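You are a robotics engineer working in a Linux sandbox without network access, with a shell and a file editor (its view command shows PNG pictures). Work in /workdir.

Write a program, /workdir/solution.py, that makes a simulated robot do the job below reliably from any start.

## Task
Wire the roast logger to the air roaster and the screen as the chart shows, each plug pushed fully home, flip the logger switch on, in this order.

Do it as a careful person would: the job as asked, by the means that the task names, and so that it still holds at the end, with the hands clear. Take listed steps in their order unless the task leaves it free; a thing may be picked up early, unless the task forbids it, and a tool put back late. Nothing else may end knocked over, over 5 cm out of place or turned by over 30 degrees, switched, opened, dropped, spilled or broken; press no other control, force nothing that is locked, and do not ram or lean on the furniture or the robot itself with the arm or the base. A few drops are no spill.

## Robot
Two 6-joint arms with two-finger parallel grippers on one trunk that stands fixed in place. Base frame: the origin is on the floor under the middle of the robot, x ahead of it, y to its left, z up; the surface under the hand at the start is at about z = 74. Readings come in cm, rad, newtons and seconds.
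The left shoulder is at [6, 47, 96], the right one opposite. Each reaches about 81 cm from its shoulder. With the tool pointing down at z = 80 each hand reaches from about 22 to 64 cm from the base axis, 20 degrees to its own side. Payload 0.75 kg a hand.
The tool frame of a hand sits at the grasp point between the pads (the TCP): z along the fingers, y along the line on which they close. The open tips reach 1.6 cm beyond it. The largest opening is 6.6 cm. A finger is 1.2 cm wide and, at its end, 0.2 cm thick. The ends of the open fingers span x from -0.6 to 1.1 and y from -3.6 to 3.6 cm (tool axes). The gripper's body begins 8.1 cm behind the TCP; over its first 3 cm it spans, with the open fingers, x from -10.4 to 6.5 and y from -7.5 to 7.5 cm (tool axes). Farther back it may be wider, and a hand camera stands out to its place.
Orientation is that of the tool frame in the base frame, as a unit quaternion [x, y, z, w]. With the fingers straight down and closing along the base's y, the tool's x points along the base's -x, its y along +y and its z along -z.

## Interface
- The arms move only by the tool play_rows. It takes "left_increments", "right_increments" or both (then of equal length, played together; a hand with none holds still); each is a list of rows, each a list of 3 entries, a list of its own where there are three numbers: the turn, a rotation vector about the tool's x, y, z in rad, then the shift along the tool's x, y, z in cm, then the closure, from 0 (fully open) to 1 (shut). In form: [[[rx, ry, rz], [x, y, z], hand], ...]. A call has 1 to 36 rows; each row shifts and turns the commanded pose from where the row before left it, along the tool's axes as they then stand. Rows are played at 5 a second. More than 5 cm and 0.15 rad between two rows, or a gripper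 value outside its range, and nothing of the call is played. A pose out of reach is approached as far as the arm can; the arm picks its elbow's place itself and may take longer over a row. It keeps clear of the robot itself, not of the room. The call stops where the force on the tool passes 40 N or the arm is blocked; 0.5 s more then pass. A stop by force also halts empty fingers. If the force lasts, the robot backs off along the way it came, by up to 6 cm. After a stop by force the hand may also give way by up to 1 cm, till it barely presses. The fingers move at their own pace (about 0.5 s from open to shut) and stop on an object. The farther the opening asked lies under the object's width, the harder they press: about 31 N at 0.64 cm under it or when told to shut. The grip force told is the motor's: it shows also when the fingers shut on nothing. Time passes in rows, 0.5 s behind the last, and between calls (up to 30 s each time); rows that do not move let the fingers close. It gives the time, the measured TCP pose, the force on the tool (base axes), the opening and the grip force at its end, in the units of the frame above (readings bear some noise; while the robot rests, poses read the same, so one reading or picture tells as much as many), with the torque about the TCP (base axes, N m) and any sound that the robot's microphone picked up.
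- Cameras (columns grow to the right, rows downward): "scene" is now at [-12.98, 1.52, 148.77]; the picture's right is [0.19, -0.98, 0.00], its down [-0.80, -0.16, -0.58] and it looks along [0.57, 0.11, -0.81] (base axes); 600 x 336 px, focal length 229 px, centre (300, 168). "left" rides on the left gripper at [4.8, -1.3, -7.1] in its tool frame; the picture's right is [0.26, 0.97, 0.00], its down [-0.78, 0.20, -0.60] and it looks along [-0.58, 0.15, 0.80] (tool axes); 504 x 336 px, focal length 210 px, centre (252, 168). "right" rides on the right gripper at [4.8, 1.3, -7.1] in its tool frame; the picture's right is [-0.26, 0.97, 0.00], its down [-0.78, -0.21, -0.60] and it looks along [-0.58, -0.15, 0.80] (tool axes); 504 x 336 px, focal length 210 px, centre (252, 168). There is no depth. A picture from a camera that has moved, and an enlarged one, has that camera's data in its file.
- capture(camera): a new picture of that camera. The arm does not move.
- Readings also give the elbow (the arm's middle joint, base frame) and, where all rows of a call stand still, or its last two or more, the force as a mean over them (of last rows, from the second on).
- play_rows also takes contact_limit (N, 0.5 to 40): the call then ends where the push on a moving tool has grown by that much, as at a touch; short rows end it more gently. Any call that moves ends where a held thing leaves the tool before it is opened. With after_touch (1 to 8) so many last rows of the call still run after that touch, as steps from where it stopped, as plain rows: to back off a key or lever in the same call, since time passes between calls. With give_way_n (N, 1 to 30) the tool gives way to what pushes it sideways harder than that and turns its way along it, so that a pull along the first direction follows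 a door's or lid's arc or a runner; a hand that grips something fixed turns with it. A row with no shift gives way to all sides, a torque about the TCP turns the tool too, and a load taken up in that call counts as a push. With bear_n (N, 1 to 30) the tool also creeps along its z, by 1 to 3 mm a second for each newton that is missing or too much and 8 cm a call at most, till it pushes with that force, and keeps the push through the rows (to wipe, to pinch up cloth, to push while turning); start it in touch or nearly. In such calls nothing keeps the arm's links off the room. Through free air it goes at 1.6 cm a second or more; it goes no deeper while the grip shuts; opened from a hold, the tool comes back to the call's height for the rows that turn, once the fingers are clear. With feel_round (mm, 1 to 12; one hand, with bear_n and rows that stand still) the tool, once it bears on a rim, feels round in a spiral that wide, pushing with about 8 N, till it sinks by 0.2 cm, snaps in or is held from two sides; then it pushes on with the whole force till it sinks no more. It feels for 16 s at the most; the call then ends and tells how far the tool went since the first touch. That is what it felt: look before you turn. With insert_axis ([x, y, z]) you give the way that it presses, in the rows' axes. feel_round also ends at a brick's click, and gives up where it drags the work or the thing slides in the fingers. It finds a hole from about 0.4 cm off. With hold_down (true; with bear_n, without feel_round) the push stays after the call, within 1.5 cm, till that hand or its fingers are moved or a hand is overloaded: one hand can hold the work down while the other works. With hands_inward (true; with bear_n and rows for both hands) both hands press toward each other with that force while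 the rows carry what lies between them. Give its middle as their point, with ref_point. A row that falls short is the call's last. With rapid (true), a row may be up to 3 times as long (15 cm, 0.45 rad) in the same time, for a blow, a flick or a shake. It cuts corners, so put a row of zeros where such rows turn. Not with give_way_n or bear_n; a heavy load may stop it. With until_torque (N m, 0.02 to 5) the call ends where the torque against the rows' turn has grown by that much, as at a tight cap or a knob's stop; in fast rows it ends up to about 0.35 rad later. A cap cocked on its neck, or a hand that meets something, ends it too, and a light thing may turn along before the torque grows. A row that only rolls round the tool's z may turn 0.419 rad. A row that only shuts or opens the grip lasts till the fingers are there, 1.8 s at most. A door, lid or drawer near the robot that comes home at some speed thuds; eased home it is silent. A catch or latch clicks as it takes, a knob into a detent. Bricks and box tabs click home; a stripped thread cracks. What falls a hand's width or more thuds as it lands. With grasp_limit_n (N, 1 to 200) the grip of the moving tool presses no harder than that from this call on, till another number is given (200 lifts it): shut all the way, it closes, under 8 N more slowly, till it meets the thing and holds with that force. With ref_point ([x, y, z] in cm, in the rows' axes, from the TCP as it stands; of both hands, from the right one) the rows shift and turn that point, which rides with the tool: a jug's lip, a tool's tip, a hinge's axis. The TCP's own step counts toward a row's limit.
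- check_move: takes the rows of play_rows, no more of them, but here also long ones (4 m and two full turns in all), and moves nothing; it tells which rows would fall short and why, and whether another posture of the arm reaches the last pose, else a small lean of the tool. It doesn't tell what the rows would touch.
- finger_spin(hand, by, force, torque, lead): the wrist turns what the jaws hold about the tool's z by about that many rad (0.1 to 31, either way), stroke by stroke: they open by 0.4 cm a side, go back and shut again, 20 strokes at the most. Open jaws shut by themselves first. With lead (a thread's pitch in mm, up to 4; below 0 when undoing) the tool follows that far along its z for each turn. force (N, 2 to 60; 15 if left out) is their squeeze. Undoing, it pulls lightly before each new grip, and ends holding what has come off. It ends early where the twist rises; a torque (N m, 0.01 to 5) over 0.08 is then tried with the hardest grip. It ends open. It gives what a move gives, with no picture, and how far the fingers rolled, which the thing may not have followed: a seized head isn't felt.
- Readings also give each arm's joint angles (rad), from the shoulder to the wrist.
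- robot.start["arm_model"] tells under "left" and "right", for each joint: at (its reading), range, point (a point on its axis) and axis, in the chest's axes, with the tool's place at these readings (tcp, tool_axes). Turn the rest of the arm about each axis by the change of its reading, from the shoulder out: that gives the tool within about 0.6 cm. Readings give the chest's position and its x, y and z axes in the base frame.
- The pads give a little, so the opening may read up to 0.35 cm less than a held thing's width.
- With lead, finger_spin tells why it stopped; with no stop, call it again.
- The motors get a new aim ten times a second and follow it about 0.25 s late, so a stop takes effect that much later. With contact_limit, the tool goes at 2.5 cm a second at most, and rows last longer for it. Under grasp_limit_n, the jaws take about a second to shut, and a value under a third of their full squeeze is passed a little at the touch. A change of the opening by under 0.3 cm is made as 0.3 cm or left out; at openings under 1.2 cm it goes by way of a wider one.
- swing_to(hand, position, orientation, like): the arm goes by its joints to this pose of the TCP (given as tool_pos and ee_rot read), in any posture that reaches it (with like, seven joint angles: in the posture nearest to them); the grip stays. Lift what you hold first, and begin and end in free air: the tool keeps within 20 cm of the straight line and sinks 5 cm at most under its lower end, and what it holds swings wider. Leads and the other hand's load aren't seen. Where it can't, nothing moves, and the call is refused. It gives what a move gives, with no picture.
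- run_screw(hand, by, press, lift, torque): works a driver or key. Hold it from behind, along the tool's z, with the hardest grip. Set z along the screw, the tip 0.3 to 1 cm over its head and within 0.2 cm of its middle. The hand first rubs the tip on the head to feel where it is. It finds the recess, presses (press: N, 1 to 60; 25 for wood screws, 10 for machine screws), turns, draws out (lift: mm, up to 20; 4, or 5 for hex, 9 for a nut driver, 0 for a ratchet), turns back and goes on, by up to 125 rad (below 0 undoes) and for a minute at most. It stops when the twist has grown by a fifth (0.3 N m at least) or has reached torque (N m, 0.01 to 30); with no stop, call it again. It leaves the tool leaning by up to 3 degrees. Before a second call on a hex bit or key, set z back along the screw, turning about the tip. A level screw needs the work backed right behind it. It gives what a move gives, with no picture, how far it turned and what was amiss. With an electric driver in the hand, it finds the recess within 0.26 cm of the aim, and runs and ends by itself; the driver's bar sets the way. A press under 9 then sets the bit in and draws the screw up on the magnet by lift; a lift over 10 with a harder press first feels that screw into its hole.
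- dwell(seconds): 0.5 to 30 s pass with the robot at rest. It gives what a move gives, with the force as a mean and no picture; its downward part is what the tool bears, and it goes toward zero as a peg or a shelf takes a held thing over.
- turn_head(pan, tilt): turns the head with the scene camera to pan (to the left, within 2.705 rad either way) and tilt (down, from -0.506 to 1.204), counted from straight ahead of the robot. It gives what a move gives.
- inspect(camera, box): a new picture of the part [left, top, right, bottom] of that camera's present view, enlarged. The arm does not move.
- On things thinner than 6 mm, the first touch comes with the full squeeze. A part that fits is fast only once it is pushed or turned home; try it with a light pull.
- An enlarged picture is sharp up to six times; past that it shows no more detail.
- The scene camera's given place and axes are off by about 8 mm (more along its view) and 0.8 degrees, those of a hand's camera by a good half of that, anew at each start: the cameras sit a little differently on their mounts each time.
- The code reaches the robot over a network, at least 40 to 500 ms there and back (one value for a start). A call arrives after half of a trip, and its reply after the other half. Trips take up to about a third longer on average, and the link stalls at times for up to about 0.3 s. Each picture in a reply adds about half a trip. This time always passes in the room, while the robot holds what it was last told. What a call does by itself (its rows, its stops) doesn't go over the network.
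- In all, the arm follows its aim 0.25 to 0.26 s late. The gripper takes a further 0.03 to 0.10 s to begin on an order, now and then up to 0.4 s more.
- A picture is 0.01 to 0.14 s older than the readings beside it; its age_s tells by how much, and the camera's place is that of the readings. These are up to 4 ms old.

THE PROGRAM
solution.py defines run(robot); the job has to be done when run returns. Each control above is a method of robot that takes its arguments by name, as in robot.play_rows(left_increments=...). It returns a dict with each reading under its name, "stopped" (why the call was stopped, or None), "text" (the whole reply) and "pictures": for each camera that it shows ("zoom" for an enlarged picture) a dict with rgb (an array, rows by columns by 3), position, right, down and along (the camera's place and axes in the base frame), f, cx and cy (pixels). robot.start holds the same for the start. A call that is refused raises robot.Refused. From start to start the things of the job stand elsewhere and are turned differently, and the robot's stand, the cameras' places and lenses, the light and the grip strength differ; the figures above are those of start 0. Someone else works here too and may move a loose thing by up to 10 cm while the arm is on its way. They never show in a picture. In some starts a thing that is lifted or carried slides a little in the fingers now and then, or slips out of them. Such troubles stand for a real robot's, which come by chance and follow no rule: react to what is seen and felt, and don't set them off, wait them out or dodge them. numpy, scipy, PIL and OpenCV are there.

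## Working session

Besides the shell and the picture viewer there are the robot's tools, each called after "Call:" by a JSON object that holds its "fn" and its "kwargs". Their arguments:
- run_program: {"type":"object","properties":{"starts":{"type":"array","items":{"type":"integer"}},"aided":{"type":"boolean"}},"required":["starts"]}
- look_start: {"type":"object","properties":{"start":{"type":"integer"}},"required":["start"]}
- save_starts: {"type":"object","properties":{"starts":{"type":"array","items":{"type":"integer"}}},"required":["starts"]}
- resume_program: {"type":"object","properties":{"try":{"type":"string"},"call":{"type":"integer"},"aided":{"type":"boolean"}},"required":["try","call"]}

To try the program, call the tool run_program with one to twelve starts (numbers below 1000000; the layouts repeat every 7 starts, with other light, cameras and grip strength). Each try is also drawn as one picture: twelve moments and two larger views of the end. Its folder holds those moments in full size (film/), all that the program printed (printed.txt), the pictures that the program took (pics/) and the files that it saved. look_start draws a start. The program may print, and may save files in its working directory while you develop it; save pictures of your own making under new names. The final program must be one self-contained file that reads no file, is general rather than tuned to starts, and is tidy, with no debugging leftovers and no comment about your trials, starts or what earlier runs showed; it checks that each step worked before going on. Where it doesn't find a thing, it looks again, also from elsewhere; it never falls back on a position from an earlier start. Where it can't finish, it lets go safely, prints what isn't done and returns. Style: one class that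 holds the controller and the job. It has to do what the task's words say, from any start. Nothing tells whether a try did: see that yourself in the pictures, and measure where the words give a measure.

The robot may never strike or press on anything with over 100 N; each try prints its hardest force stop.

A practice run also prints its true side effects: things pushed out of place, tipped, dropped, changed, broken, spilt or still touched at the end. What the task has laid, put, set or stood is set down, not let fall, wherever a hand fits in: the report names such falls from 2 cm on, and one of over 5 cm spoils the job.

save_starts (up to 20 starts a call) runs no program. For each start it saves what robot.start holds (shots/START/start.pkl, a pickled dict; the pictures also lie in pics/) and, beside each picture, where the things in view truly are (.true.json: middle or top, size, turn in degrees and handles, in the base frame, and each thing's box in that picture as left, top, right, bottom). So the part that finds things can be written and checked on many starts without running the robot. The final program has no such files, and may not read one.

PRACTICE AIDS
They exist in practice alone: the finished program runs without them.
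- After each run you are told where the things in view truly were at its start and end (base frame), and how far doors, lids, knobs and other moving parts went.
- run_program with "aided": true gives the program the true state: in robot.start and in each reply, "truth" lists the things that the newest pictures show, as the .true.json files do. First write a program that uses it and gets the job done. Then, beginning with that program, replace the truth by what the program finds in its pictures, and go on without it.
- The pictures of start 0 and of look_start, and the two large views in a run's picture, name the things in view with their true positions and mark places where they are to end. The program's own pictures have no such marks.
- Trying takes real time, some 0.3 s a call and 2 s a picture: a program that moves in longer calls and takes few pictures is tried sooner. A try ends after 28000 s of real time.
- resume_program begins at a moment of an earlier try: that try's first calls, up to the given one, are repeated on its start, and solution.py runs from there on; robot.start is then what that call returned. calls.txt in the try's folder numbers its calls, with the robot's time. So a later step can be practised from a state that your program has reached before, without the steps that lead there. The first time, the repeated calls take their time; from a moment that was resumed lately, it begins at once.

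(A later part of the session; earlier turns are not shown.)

```bash
cd /workdir; cat src/a_head.py src/b_arm.py
```

```text
"""Wire the roast logger to the roaster and the screen as the chart shows, then switch it on.

Lengths are in cm and angles in rad. A pose is a 4x4 matrix. The frames of a device's front and of
a plug both have x along the way the plug goes in, y to the left and z up.
"""
from functools import cache
from itertools import product
from types import SimpleNamespace as Record

import cv2
import numpy as np
from scipy import ndimage
from scipy.optimize import linear_sum_assignment
from scipy.spatial.transform import Rotation
from scipy.stats import theilslopes

HANDS = ("left", "right")
SIDE = {"left": 1.0, "right": -1.0}
JOINTS = [0, 1, 3, 4, 5, 6]
TABLE_Z = 74.0
STIFFNESS = np.array([7800, 21000, 24000, 4300, 8000, 3000])  # of the joints, in N cm per rad
SLACK = np.array([4.5, 12, 6.5, 0.5, 2.5, 4]) / 1000  # how far friction lets each joint trail its aim
FULL_OPENING = 6.6
LEAN = np.radians(24)
FINGERTIP = (0.256, 0.0, 1.6)  # the middle of the fingers' ends, in the tool frame

# The equipment: sockets stand in a row, each under its label.
SOCKET_HEIGHT = 4.2
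CASE_HEIGHT = 10.2
ROCKER_HEIGHT = 9.1
SOCKET_PITCH = 5.0
LABEL_RISE = 2.2
HOLES = {"pair": [(0.56, 0.27), (-0.56, 0.31)], "jack": [(0.0, 0.25)], "net": [(0.0, None)]}
LEADS = {"green": "pair", "yellow": "pair", "red": "pair", "black": "jack", "blue": "net"}
# A plug's frame lies in the middle of its body's front. Behind the body comes a black sleeve.
PLUGS = {"pair": Record(body=(3.2, 2.5, 1.3), nose=(1.5, 1.55, 0.45), gloss=[0.05], cord=48),
         "jack": Record(body=(3.0, 1.4, 1.4), nose=(1.4, 0.35, 0.35), gloss=[0.28, 0.05], cord=35),
         "net": Record(body=(2.8, 1.6, 1.4), nose=(1.3, 1.2, 0.85), gloss=[0.05], cord=40)}
ROUNDING = 0.2
SLEEVE = Record(length=1.25, wide=0.415, narrow=0.265)
HUES = {"red": 3, "yellow": 27, "green": 60, "blue": 108}
ROCKING = np.array([(0, 0), (0, 1), (0, -1), (1, -1), (1, 1), (-1, 1), (-1, -1), (0, 0)])  # to the left and up
FORWARD = (0.0, 0.35, -0.35)  # the yaws at which a plug is laid down
FRONT_SCALE = 40  # pixels per cm in straightened pictures of a front


class Trouble(Exception):
    """A step did not work."""


# ---------------------------------------------------------------------------------- geometry

def pose(position=(0, 0, 0), turn=(0, 0, 0)):
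    """Pose from a position and a rotation vector."""
    matrix = np.eye(4)
    matrix[:3, :3] = cv2.Rodrigues(np.array(turn, float))[0]
    matrix[:3, 3] = position
    return matrix


def level(position, yaw=0.0):
    return pose(position, (0, 0, yaw))


def inverse(matrix):
    return np.linalg.inv(matrix)


def place(matrix, points):
    return np.asarray(points, float) @ matrix[:3, :3].T + matrix[:3, 3]


def turn_of(matrix):
    return Rotation.from_matrix(matrix[:3, :3]).as_rotvec()


def yaw_of(matrix):
    return np.arctan2(matrix[1, 0], matrix[0, 0])


def wrap(angle):
    return (angle + np.pi) % (2 * np.pi) - np.pi


def shifted(matrix, shift):
    return pose(shift) @ matrix


def pointing(position, yaw=0.0, lean=0.0):
    """Tool pose with the fingers down, leaning forward by lean in the direction yaw."""
    return level(position, yaw) @ pose(turn=(0, np.pi - lean, 0))


def fuse(mean, cov, residual, active=None, rounds=4):
    """Robust iterated Kalman update; residual(x) is in units of its own standard deviation."""
    x = mean.copy()
    for k in range(rounds):
        r = residual(x)
        slope = np.zeros((len(r), len(x)))
        for i in range(len(x)) if active is None else active:
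            probe = x.copy()
            probe[i] += 1e-5
            slope[:, i] = (residual(probe) - r) / 1e-5
        spread = 1 + (r / 2) ** 2 if k else np.ones(len(r))
        gain = np.linalg.solve(slope @ cov @ slope.T + np.diag(spread), slope @ cov).T
        x = mean + gain @ (slope @ (x - mean) - r)
    after = cov - gain @ slope @ cov
    return x, (after + after.T) / 2


# ---------------------------------------------------------------------------------- pictures

def project(view, points, camera=None):
    """Pixel coordinates of points; pixel centres lie at whole numbers."""
    camera = view.camera if camera is None else camera
    local = (np.asarray(points, float) - camera[:3, 3]) @ camera[:3, :3]
    return local[..., :2] / np.maximum(local[..., 2:], 0.3) * view.f + view.centre


def on_plane(view, pixel, plane):
    """Where a pixel's ray meets the z = 0 plane of a pose."""
    camera = inverse(plane) @ view.camera
    ray = camera[:3, :3] @ np.append((np.asarray(pixel) - view.centre) / view.f, 1)
    return place(plane, camera[:3, 3] - ray * camera[2, 3] / ray[2])


def straighten(view, image, corner, across, down, size, scale, border=cv2.BORDER_REPLICATE):
    """Resample a picture on a plane: size in cm from the corner, scale in pixels per cm."""
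    across, down = np.asarray(across) / scale, np.asarray(down) / scale
    first = np.asarray(corner) + (across + down) / 2 - view.camera[:3, 3]
    lens = np.array([[view.f, 0, view.centre[0]], [0, view.f, view.centre[1]], [0, 0, 1]])
    warp = lens @ view.camera[:3, :3].T @ np.column_stack([across, down, first])
    shape = int(round(size[0] * scale)), int(round(size[1] * scale))
    return cv2.warpPerspective(image, warp, shape, borderMode=border,
                               flags=cv2.INTER_LINEAR | cv2.WARP_INVERSE_MAP)


def front_picture(view, image, front, left, top, size, scale=FRONT_SCALE):
    """A device's front as seen square on, from the corner (left, top) of its own frame."""
    return straighten(view, image, place(front, (0, left, top)), -front[:3, 1], -front[:3, 2], size, scale)


def blur(image, sigma):
    return cv2.GaussianBlur(image.astype(np.float32), (0, 0), sigma)


def disc(diameter):
    size = int(diameter) // 2 * 2 + 1
    return cv2.getStructuringElement(cv2.MORPH_ELLIPSE, (size, size))


def opened(mask, diameter):
    return cv2.morphologyEx(mask.astype(np.uint8), cv2.MORPH_OPEN, disc(diameter))


def blobs(mask, least=1):
    """Connected parts of a mask, the largest first."""
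    count, labels, stats, centres = cv2.connectedComponentsWithStats(mask.astype(np.uint8))
    found = [Record(mask=labels == i, box=stats[i, :4], area=stats[i, 4], centre=centres[i])
             for i in range(1, count) if stats[i, 4] >= least]
    return sorted(found, key=lambda blob: -blob.area)


def peak(scores):
    """Column, row and height of the highest score, to a fraction of a pixel."""
    row, column = np.unravel_index(scores.argmax(), scores.shape)
    if not (0 < column < scores.shape[1] - 1 and 0 < row < scores.shape[0] - 1):
        return column, row, -1.0
    (a, b, c), (d, _, e) = scores[row, column - 1:column + 2], scores[row - 1:row + 2, column]
    return column + (a - c) / (2 * (a - 2 * b + c) - 1e-9), row + (d - e) / (2 * (d - 2 * b + e) - 1e-9), b


def similarity(image, template):
    return cv2.matchTemplate(image.astype(np.float32), template.astype(np.float32), cv2.TM_CCOEFF_NORMED)


def whiteness(rgb):
    return rgb.min(axis=2).astype(np.float32)


def hsv(rgb):
    hue, saturation, value = np.moveaxis(cv2.cvtColor(rgb, cv2.COLOR_RGB2HSV).astype(np.float32), 2, 0)
    return hue, saturation / 255, value


def colour_masks(rgb):
    """For each lead's colour, a mask of the pixels that show it; what may be a shadow counts as half black."""
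    hue, saturation, value = channels = hsv(rgb)
    wooden = (np.abs(hue - 17) < 7) & (saturation > 0.3) & (value > 0.6 * np.percentile(value, 80))
    wood_hue, wood_saturation, wood_value = (np.median(channel[wooden]) if wooden.any() else 0 for channel in channels)
    matt = (value < 0.7 * wood_value) & (saturation < 0.42)
    glossy = (value < 0.9 * wood_value) & (saturation < 0.45 * wood_saturation)
    masks = {"black": np.maximum(0.7 * (value < 0.4 * wood_value), matt | glossy)}
    for colour, width, pale, dark in (("red", 6, 0.42, 70), ("yellow", 7, 0.28, 70), ("green", 20, 0.24, 35), ("blue", 14, 0.3, 55)):
        masks[colour] = (np.abs((hue - HUES[colour] + 90) % 180 - 90) <= width) & (saturation > pale) & (value > dark)
    masks["yellow"] &= hue >= wood_hue + np.where(saturation > 0.9 * wood_saturation, 3.5, 5.5)
    return masks


def other_cords(view, colour):
    """Mask of the coloured cords and plugs that may hide a plug of this colour."""
    return np.any([opened(mask, 2) for shade, mask in view.masks.items() if shade not in (colour, "black")], axis=0)


def socket_template(holes, dark, size, scale):
    """Drawing of some holes, given as (offset to the left, radius); on a dark front they have a rim."""
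    width, height = int(size[0] * scale), int(size[1] * scale)
    across, down = np.meshgrid((np.arange(4 * width) - 2 * width + 0.5) / (4 * scale),
                               (np.arange(4 * height) - 2 * height + 0.5) / (4 * scale))
    outside = np.min([np.hypot(across + left, down) - radius if radius else
                      np.maximum(np.abs(across) - 0.64, np.abs(down) - 0.475) for left, radius in holes], axis=0)
    drawing = np.select([outside < 0, outside < 0.06], [0.0, 1.0], 0.15 if dark else 1.0)
    return cv2.resize(drawing.astype(np.float32), (width, height), interpolation=cv2.INTER_AREA)


def word_shape(ink):
    """A word cut out and scaled to a common size, with its ratio of width to height."""
    mask = ink > 0.5 * np.percentile(ink, 99.5)
    rows, columns = np.nonzero(mask.any(axis=1))[0], np.nonzero(mask.any(axis=0))[0]
    cut = ink[rows[0]:rows[-1] + 1, columns[0]:columns[-1] + 1]
    picture = blur(cv2.resize(cut, (96, 24), interpolation=cv2.INTER_AREA), 1.0)
    return Record(picture=picture, ratio=cut.shape[1] / cut.shape[0])


def word_likeness(a, b):
    return float(similarity(a.picture, b.picture)[0, 0]) - 0.5 * abs(np.log(a.ratio / b.ratio))


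def find_edges(image, points, normals, reach, least):
    """For each point, the step up in the image along its normal: the pixel, and whether there is one.

    In an image of several channels, any change counts as a step."""
    steps = np.arange(-reach - 2, reach + 2.01, 0.25)
    path = points[:, None] + steps[None, :, None] * normals[:, None]
    profiles = [ndimage.map_coordinates(channel, [path[..., 1], path[..., 0]], order=1, mode="nearest")
                for channel in np.moveaxis(np.atleast_3d(image), 2, 0)]
    rises = 4 * ndimage.gaussian_filter1d(profiles, 4, axis=2, order=1, mode="nearest")
    rise = rises[0] if image.ndim == 2 else np.linalg.norm(rises, axis=0)
    best = (rise * np.exp(-0.5 * (steps / reach) ** 2)).argmax(axis=1)
    inside = ((points > 2) & (points < np.array(image.shape[1::-1]) - 3)).all(axis=1)
    return points + steps[best, None] * normals, inside & (rise[np.arange(len(best)), best] > least)


def centre_edges(rgb, points, normals):
    """Move points that lie near edges to where the colour is half way from one side's to the other's."""
    steps = np.arange(-2.5, 2.51, 0.25)
    for _ in range(2):
        path = (points[:, None] + steps[None, :, None] * normals[:, None]).astype(np.float32)
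        profile = cv2.remap(rgb.astype(np.float32), path[..., 0], path[..., 1], cv2.INTER_LINEAR)
        change = profile[:, -4:].mean(axis=1) - profile[:, :4].mean(axis=1)
        rise = np.clip(np.einsum("nkc,nc->nk", np.gradient(profile, axis=1), change), 0, None) ** 2 + 1e-6
        points = points + np.clip(rise @ steps / rise.sum(axis=1), -1, 1)[:, None] * normals
    return points


def finger_outline(side, opening):
    """Corners of a finger's outline in the tool frame: front edge, tip, rear edge."""
    corners = np.array([[-1.171, 0.222, -1.4], [-0.235, 0, 1.6], [0.748, 0, 1.6],
                        [0.748, 0.154, 1.6], [1.174, 0.954, -0.4]])
    return (corners + (0, opening / 2, 0)) * (1, side, 1)


def finger_hull(side, opening):
    """Points in the tool frame that span a finger."""
    corners = [(x, y, 1.6) for x in (-0.235, 0.748) for y in (0, 0.154)]
    corners += [(x, y, -5.4) for x in (-2.42, 2.24) for y in (0.5, 3.0)]
    return (np.array(corners) + (0, opening / 2, 0)) * (1, side, 1)


@cache
def gripper_hull():
    """Points in the tool frame that span the half open fingers, their rail, the bracket and the camera."""
    rest = [(x, side * y, z) for side in (-1, 1)
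            for x, y, z in ((-2.5, 7.5, -8.1), (3.0, 7.5, -8.1), (-10.4, 2.0, -10.6), (6.5, 3.5, -7.1))]
    fingers = np.array([finger_hull(side, 3.5) for side in (-1, 1)])
    return np.vstack([*np.linspace(fingers[:, :4], fingers[:, 4:], 8).reshape(-1, 3), *rest])


def paint_hull(mask, pixels, value=1):
    corners = cv2.convexHull(np.clip(pixels, -3000, 3000).astype(np.float32))
    cv2.fillConvexPoly(mask, np.round(corners * 16).astype(np.int32), value, shift=4)


def covers(corners, pixels):
    """Which pixels lie within the hull of some corners."""
    hull = cv2.convexHull(corners.astype(np.float32))
    return np.array([cv2.pointPolygonTest(hull, (float(u), float(v)), False) >= 0 for u, v in pixels])


def tint(rgb, colour, on_wood):
    """A picture in which a plug of this colour is higher than the wood, by about 0.4.

    Black may look lighter or darker than other backgrounds, so there all three channels are kept."""
    if colour == "black" and not on_wood:
        return 0.7 * np.log(blur(rgb, 0.9) + 12)
    red, green, blue = np.moveaxis(blur(rgb, 0.6), 2, 0)
    if colour == "black":
        return -0.5 * np.log(np.maximum(2 * red - blue, 0) + 50)
    more, less, whole = {"green": (green, red, green + red), "blue": (blue, red, blue + red),
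                         "red": (red, green, green + red), "yellow": (green, blue, red)}[colour]
    return (more - less) / (whole + 20)


def box_corners(first, size):
    """Corners of a box that lies round the x axis, from first on."""
    return np.array(list(product((0, 1), (-0.5, 0.5), (-0.5, 0.5)))) * size + (first, 0, 0)


def cone_points(first, last, first_radius, last_radius):
    turns = np.linspace(0, 2 * np.pi, 12, endpoint=False)
    return np.array([(x, radius * np.cos(turn), radius * np.sin(turn))
                     for x, radius in ((first, first_radius), (last, last_radius)) for turn in turns])


def plug_parts(shape):
    """Points that span a plug's body, its sleeve and the beginning of its cord."""
    rear = -shape.body[0]
    return (box_corners(rear, shape.body), cone_points(rear, rear - SLEEVE.length, SLEEVE.wide, SLEEVE.narrow),
            cone_points(rear, rear - 4, SLEEVE.wide + 0.08, 0.5))


def grazing(eye, point, along, radius, gloss):
    """The two normals at which a round edge ends in the sight of an eye; a glossy one ends earlier,
    where it begins to mirror what lies behind it."""
    sight = (eye - point) - along * ((eye - point) @ along)
    distance = np.linalg.norm(sight)
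    facing = min(1.0, (radius + gloss * np.linalg.norm(eye - point)) / distance)
    return [(facing * sight + side * np.sqrt(1 - facing ** 2) * np.cross(along, sight)) / distance for side in (-1, 1)]


def plug_outline(shape, eye, gloss):
< truncated lines 332-424 >
...g((-length - 2.1, 0, 0.15 - height / 2), turn, lean) @ inverse(pose(FINGERTIP))


def cord_between(first, second, length):
    """Points in plan along a slack cord and the plugs at its ends."""
    fronts, tails = (np.array([place(end, (x, 0, 0))[:2] for end in (first, second)]) for x in (0, -4.3))
    span = np.linalg.norm(tails[0] - tails[1])
    slack = 0.14 * np.sqrt(max(0.0, length ** 2 - span ** 2))
    bends = tails + slack * (tails - fronts) + 0.27 * span / length * (tails[::-1] - tails)
    t = np.linspace(0, 1, 40)[:, None]
    cord = (1 - t) ** 3 * tails[0] + 3 * t * (1 - t) * ((1 - t) * bends[0] + t * bends[1]) + t ** 3 * tails[1]
    return np.vstack([(fronts[0] + tails[0]) / 2, cord, (fronts[1] + tails[1]) / 2])


def distinct(plugs):
    """The best of each group of sightings of one plug, in the order of their scores."""
    kept = []
    for plug in sorted(plugs, key=lambda plug: -plug.score):
        if all(apart(plug, other) > 1.3 for other in kept):
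            kept.append(plug)
    return kept

class Wiring:
    """The controller and the job."""

    def __init__(self, robot):
        self.robot = robot
        self.faults = (Trouble, robot.Refused, ValueError, IndexError, cv2.error)  # the last three from poor pictures
        self.now = robot.start
        self.model = {hand: self.arm_model(hand) for hand in HANDS}
        self.lens = {name: (picture["f"], picture["rgb"].shape[1::-1])
                     for name, picture in robot.start["pictures"].items()}
        self.mount = {hand: inverse(self.read_pose(hand)) @ self.camera_of(robot.start["pictures"][hand])
                      for hand in HANDS}
        self.aim = {hand: self.read_pose(hand) for hand in HANDS}
        self.trail = {hand: np.zeros(6) for hand in HANDS}
        self.closure = {hand: 0.0 for hand in HANDS}
        self.parked = set()
        self.heard = ""
        self.held = None
        self.serving = None  # the socket for which the present move is made
        self.switched_on = False
        self.scene_camera = None
        self.scene_error = np.eye(4)
        self.fronts = []
        self.sockets = []
        self.doubted = []  # sightings of plugs that a closer look did not bear out
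        self.seen_close = []  # what that look showed instead

        # What is learnt from the pictures: for each arm the errors of its joints and of its camera's
        # mount, then the table's height, then for each front its x, y, yaw and its labels' offset.
        arm = [0.02, 0.02, 0.02, 0.05, 0.045, 0.05, 0.35, 0.35, 0.65, 0.007, 0.007, 0.007]
        self.belief = np.r_[np.zeros(24), TABLE_Z]
        self.doubt = np.diag(np.r_[arm, arm, 0.3] ** 2)

    def ask(self, control, **arguments):
        """Call one of the robot's controls, and keep what it heard meanwhile."""
        reply = getattr(self.robot, control)(**arguments)
        self.heard += reply.get("heard", "")
        return reply

    # ------------------------------------------------------------------------------ kinematics

    def arm_model(self, hand):
        given = self.now["arm_model"][hand]
        chest = np.array(self.now["chest position"])
        axes = np.array(given["axis"])[JOINTS]
        tool = pose(given["tcp"] + chest, Rotation.from_matrix(np.transpose(given["tool_axes"])).as_rotvec())
        return Record(at=np.array(given["at"])[JOINTS], limits=np.array(given["range"])[JOINTS], tool=tool,
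                      axes=axes / np.linalg.norm(axes, axis=1)[:, None],
                      points=np.array(given["point"])[JOINTS] + chest)

    def forward(self, hand, joints):
        """The tool's pose at these joint angles, and its Jacobian."""
        model = self.model[hand]
        chain, axes, points = np.eye(4), [], []
        for axis, point, angle in zip(model.axes, model.points, joints - model.at):
            axes.append(chain[:3, :3] @ axis)
            points.append(place(chain, point))
            link = pose(turn=axis * angle)
            link[:3, 3] = point - link[:3, :3] @ point
            chain = chain @ link
        tool = chain @ model.tool
        return tool, np.vstack([np.cross(axes, tool[:3, 3] - points).T, np.transpose(axes)])

    def solve(self, hand, goal):
        """Joint angles that put the tool at a pose with the elbow up, or None."""
        reach = goal[:2, 3] - self.model[hand].points[0, :2]
        bearing = -SIDE[hand] * np.arctan2(reach[1], reach[0])
        spin = wrap(bearing + SIDE[hand] * np.arctan2(-goal[0, 1], goal[1, 1]))
        joints = np.array([bearing, 0.5, 1.6, 0.0, 0.9, spin])
        weight = np.array([1, 1, 1, 20, 20, 20])
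        for _ in range(40):
            tool, jacobian = self.forward(hand, joints)
            miss = weight * np.r_[goal[:3, 3] - tool[:3, 3], turn_of(goal @ inverse(tool))]
            if np.linalg.norm(miss) < 0.003:
                return joints
            slope = weight[:, None] * jacobian
            step = np.linalg.solve(slope.T @ slope + 0.05 * np.eye(6), slope.T @ miss)
            joints = joints + step / max(1, np.abs(step).max() / 0.35)
        return None

    def ease(self, hand, goal):
        """How far the arm stays from its limits and from a straight elbow or wrist; below 0 is too near."""
        joints = self.solve(hand, goal)
        if joints is None:
            return -1.0
        joints = joints - self.errors(hand)[:6]
        limits = self.model[hand].limits
        room = np.minimum(joints - limits[:, 0], limits[:, 1] - joints).min()
        return min(room - 0.03, joints[2] - 0.42, joints[4] - 0.2, 1.4 - abs(joints[3]))

    def errors(self, hand, belief=None):
        first = 12 * HANDS.index(hand)
        return (self.belief if belief is None else belief)[first:first + 12]

    def bend(self, hand, joints, offsets):
        """What takes the tool's pose as read to its true pose."""
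        return self.forward(hand, joints + offsets)[0] @ inverse(self.forward(hand, joints)[0])

    def joints(self, hand):
        return np.array(self.now[hand + "_joint angles"])[JOINTS]

    def read_pose(self, hand):
        return pose(self.now[hand + "_tool_pos"], Rotation.from_quat(self.now[hand + "_ee_rot"]).as_rotvec())

    def tool(self, hand):
        return self.bend(hand, self.joints(hand), self.errors(hand)[:6]) @ self.read_pose(hand)

    def joints_for(self, hand, goal):
        joints = self.solve(hand, goal)
        if joints is None:
            raise Trouble(f"the {hand} hand cannot reach {goal[:3, 3].round(1)}")
        return joints

    def as_read(self, hand, goal):
        """What the readings show when the tool is truly at this pose."""
        return self.bend(hand, self.joints_for(hand, goal), -self.errors(hand)[:6]) @ goal

    @property
    def table(self):
        return self.belief[24]

    # ------------------------------------------------------------------------------ motion

    def rows_to(self, hand, start, goal, stride):
        turn = turn_of(inverse(start) @ goal)
        shift = goal[:3, 3] - start[:3, 3]
        count = int(max(1, np.ceil(np.linalg.norm(shift) / stride), np.ceil(np.linalg.norm(turn) / 0.12)))
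        rows = []
        for k in range(count):
            axes = (start @ pose(turn=turn * k / count))[:3, :3]
            rows.append([(turn / count).tolist(), (axes.T @ shift / count).tolist(), self.closure[hand]])
        return rows

    def command(self, hand, aims, stride=3.5):
        """Play straight lines through poses given as the readings count them; tell if all were played."""
        rows, start = [], self.aim[hand]
        for aim in aims:
            rows += self.rows_to(hand, start, aim, stride)
            before, after = self.solve(hand, start), self.solve(hand, aim)
            if before is not None and after is not None:
                self.trail[hand] = np.clip(self.trail[hand] + after - before, -SLACK, SLACK)
            start = aim
        rows += [[[0, 0, 0], [0, 0, 0], self.closure[hand]]] * 3
        self.parked.discard(hand)
        for first in range(0, len(rows), 36):
            self.now = self.ask("play_rows", **{hand + "_increments": rows[first:first + 36]})
            if self.now["stopped"]:
                self.aim[hand], self.trail[hand] = self.read_pose(hand), np.zeros(6)
                return False
        self.aim[hand] = start
        return True

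    def travel(self, hand, *goals, stride=3.5):
        """Move through free air to a true pose, by way of those before it that are within reach."""
        way = [goal for goal in goals[:-1] if self.ease(hand, goal) > -0.15]
        aims = [self.as_read(hand, goal) for goal in way + [goals[-1]]]
        for _ in range(2):
            if not self.command(hand, aims, stride):
                self.check_hold()
                raise Trouble(f"the {hand} hand was stopped: {self.now['stopped']}")
            miss = inverse(self.aim[hand]) @ self.read_pose(hand)
            if np.linalg.norm(miss[:3, 3]) < 2.5 and np.linalg.norm(turn_of(miss)) < 0.12:
                return
            self.note("short", miss=miss[:3, 3], r=turn_of(miss))
            self.aim[hand], aims = self.read_pose(hand), aims[-1:]
        raise Trouble(f"the {hand} hand did not get where it was sent")

    def taut_aim(self, hand, change):
        """The aim at which the joints have taken up their slack, and begin to follow a small change of pose."""
        joints = self.joints(hand)
        tool, jacobian = self.forward(hand, joints + self.errors(hand)[:6])
        turns = np.linalg.lstsq(jacobian, np.r_[place(change, tool[:3, 3]) - tool[:3, 3], turn_of(change)], rcond=None)[0]
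        slack = np.clip(self.trail[hand] + 6 * turns, -SLACK, SLACK) - self.trail[hand]
        return self.bend(hand, joints, slack) @ self.aim[hand]

    def nudge(self, hand, change, stride=1.0):
        """Move the tool from where it is by a change of pose given in the base frame.

        Each joint's aim turns as far as the joint has to, except near a straight wrist, where that is ill defined."""
        here, taut = self.tool(hand), self.taut_aim(hand, change)
        aim, before, after = joints = [self.solve(hand, tool) for tool in (taut, here, change @ here)]
        if all(angles is not None and angles[4] > 0.27 for angles in joints):
            change = self.bend(hand, aim, after - before)
        return self.command(hand, [taut, change @ taut], stride)

    def lag(self, hand, direction):
        """The change of pose by which the aim leads the tool while that, now free, moves along a direction."""
        return self.taut_aim(hand, pose(direction)) @ inverse(self.read_pose(hand))

    def bear(self, hand, direction, force, **options):
        """Creep along a direction of the base frame till the tool pushes with a force, then ease off."""
        def rows(shift):
            return {hand + "_increments": [[[0, 0, 0], shift.tolist(), self.closure[hand]]] * 10}

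        axis = self.tool(hand)[:3, :3].T @ direction
        self.now = self.ask("play_rows", bear_n=force, insert_axis=axis.tolist(), **rows(0 * axis), **options)
        if not self.now["stopped"]:  # only a stop sets the arm's aim back to where the tool is
            self.now = self.ask("play_rows", contact_limit=0.5, **rows(0.08 * axis))
            self.note("synced", why=str(self.now["stopped"]))
        self.aim[hand] = self.read_pose(hand)

    def press(self, hand, point, forces, lag):
        """Push with one force after another, all acting at a point.

        The soft joints give way unevenly, so a straight push needs an aim that lies beyond the tool by
        as much as the force bends each joint, and by the lag that friction and weight cause."""
        joints, start = self.joints(hand), self.read_pose(hand)
        jacobian, lever = self.forward(hand, joints)[1], point - self.tool(hand)[:3, 3]
        bends = [jacobian.T @ np.r_[force, np.cross(lever, force)] / STIFFNESS for force in forces]
        self.command(hand, [self.bend(hand, joints, bend) @ lag @ start for bend in bends], 0.8)

    def set_opening(self, hand, opening):
        self.closure[hand] = float(1 - opening / FULL_OPENING)
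        self.command(hand, [])
        return self.now[hand + "_width"]

    def park(self, hand):
        """Take a hand up and out to its own side, clear of the work and of the head's view."""
        if hand in self.parked:
            return
        here, rest = self.tool(hand), pointing((28, 44 * SIDE[hand], self.table + 30))
        x, y, z = here[:3, 3]
        clear = shifted(here, (min(0.0, 40 - x), 0.15 * (rest[1, 3] - y), self.table + 16 - z))
        self.travel(hand, *[clear] * bool(z < self.table + 14), rest, stride=4.5)
        self.parked.add(hand)

    # ------------------------------------------------------------------------------ cameras

    @staticmethod
    def camera_of(picture):
        axes = np.column_stack([picture["right"], picture["down"], picture["along"]])
        return pose(picture["position"], Rotation.from_matrix(axes).as_rotvec())

    def true_camera(self, view, belief=None, play=0.0):
        """A hand camera's true pose, under a belief and with some play in the joints."""
        errors = self.errors(view.name, belief)
        bend = self.bend(view.name, view.joints, errors[:6] + play)
        return bend @ view.given @ pose(errors[6:9], errors[9:])

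    def camera_in_tool(self, hand, belief=None):
        errors = self.errors(hand, belief)
        return self.mount[hand] @ pose(errors[6:9], errors[9:])

    def look(self, name, target=None, zoom=1.0):
        """Take a picture, enlarged about a point of the room if one is given."""
        if target is None:
            picture = self.ask("capture", camera=name)["pictures"][name]
        else:
            f, size = self.lens[name]
            camera = self.scene_camera if name == "scene" else self.tool(name) @ self.camera_in_tool(name)
            half = np.round(np.array(size) / (2 * zoom))
            middle = project(Record(camera=camera, f=f, centre=np.array(size) / 2), target)
            middle = np.clip(np.round(middle), half, size - half)
            box = [int(v) for v in np.r_[middle - half, middle + half]]
            picture = self.ask("inspect", camera=name, box=box)["pictures"]["zoom"]
        view = Record(name=name, rgb=np.ascontiguousarray(picture["rgb"], np.uint8), f=picture["f"],
                      centre=np.array([picture["cx"], picture["cy"]]) - 0.5, given=self.camera_of(picture))
        view.hidden = np.zeros(view.rgb.shape[:2], np.uint8)
        view.masks = colour_masks(view.rgb)
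        if name == "scene":
            view.camera = self.scene_camera = self.scene_error @ view.given
        else:
            view.joints, view.opening = self.joints(name), self.now[name + "_width"]
            view.camera = self.true_camera(view)
            for side in (-1, 1):
                paint_hull(view.hidden, project(view, finger_hull(side, view.opening), self.camera_in_tool(name)))
        return view
```

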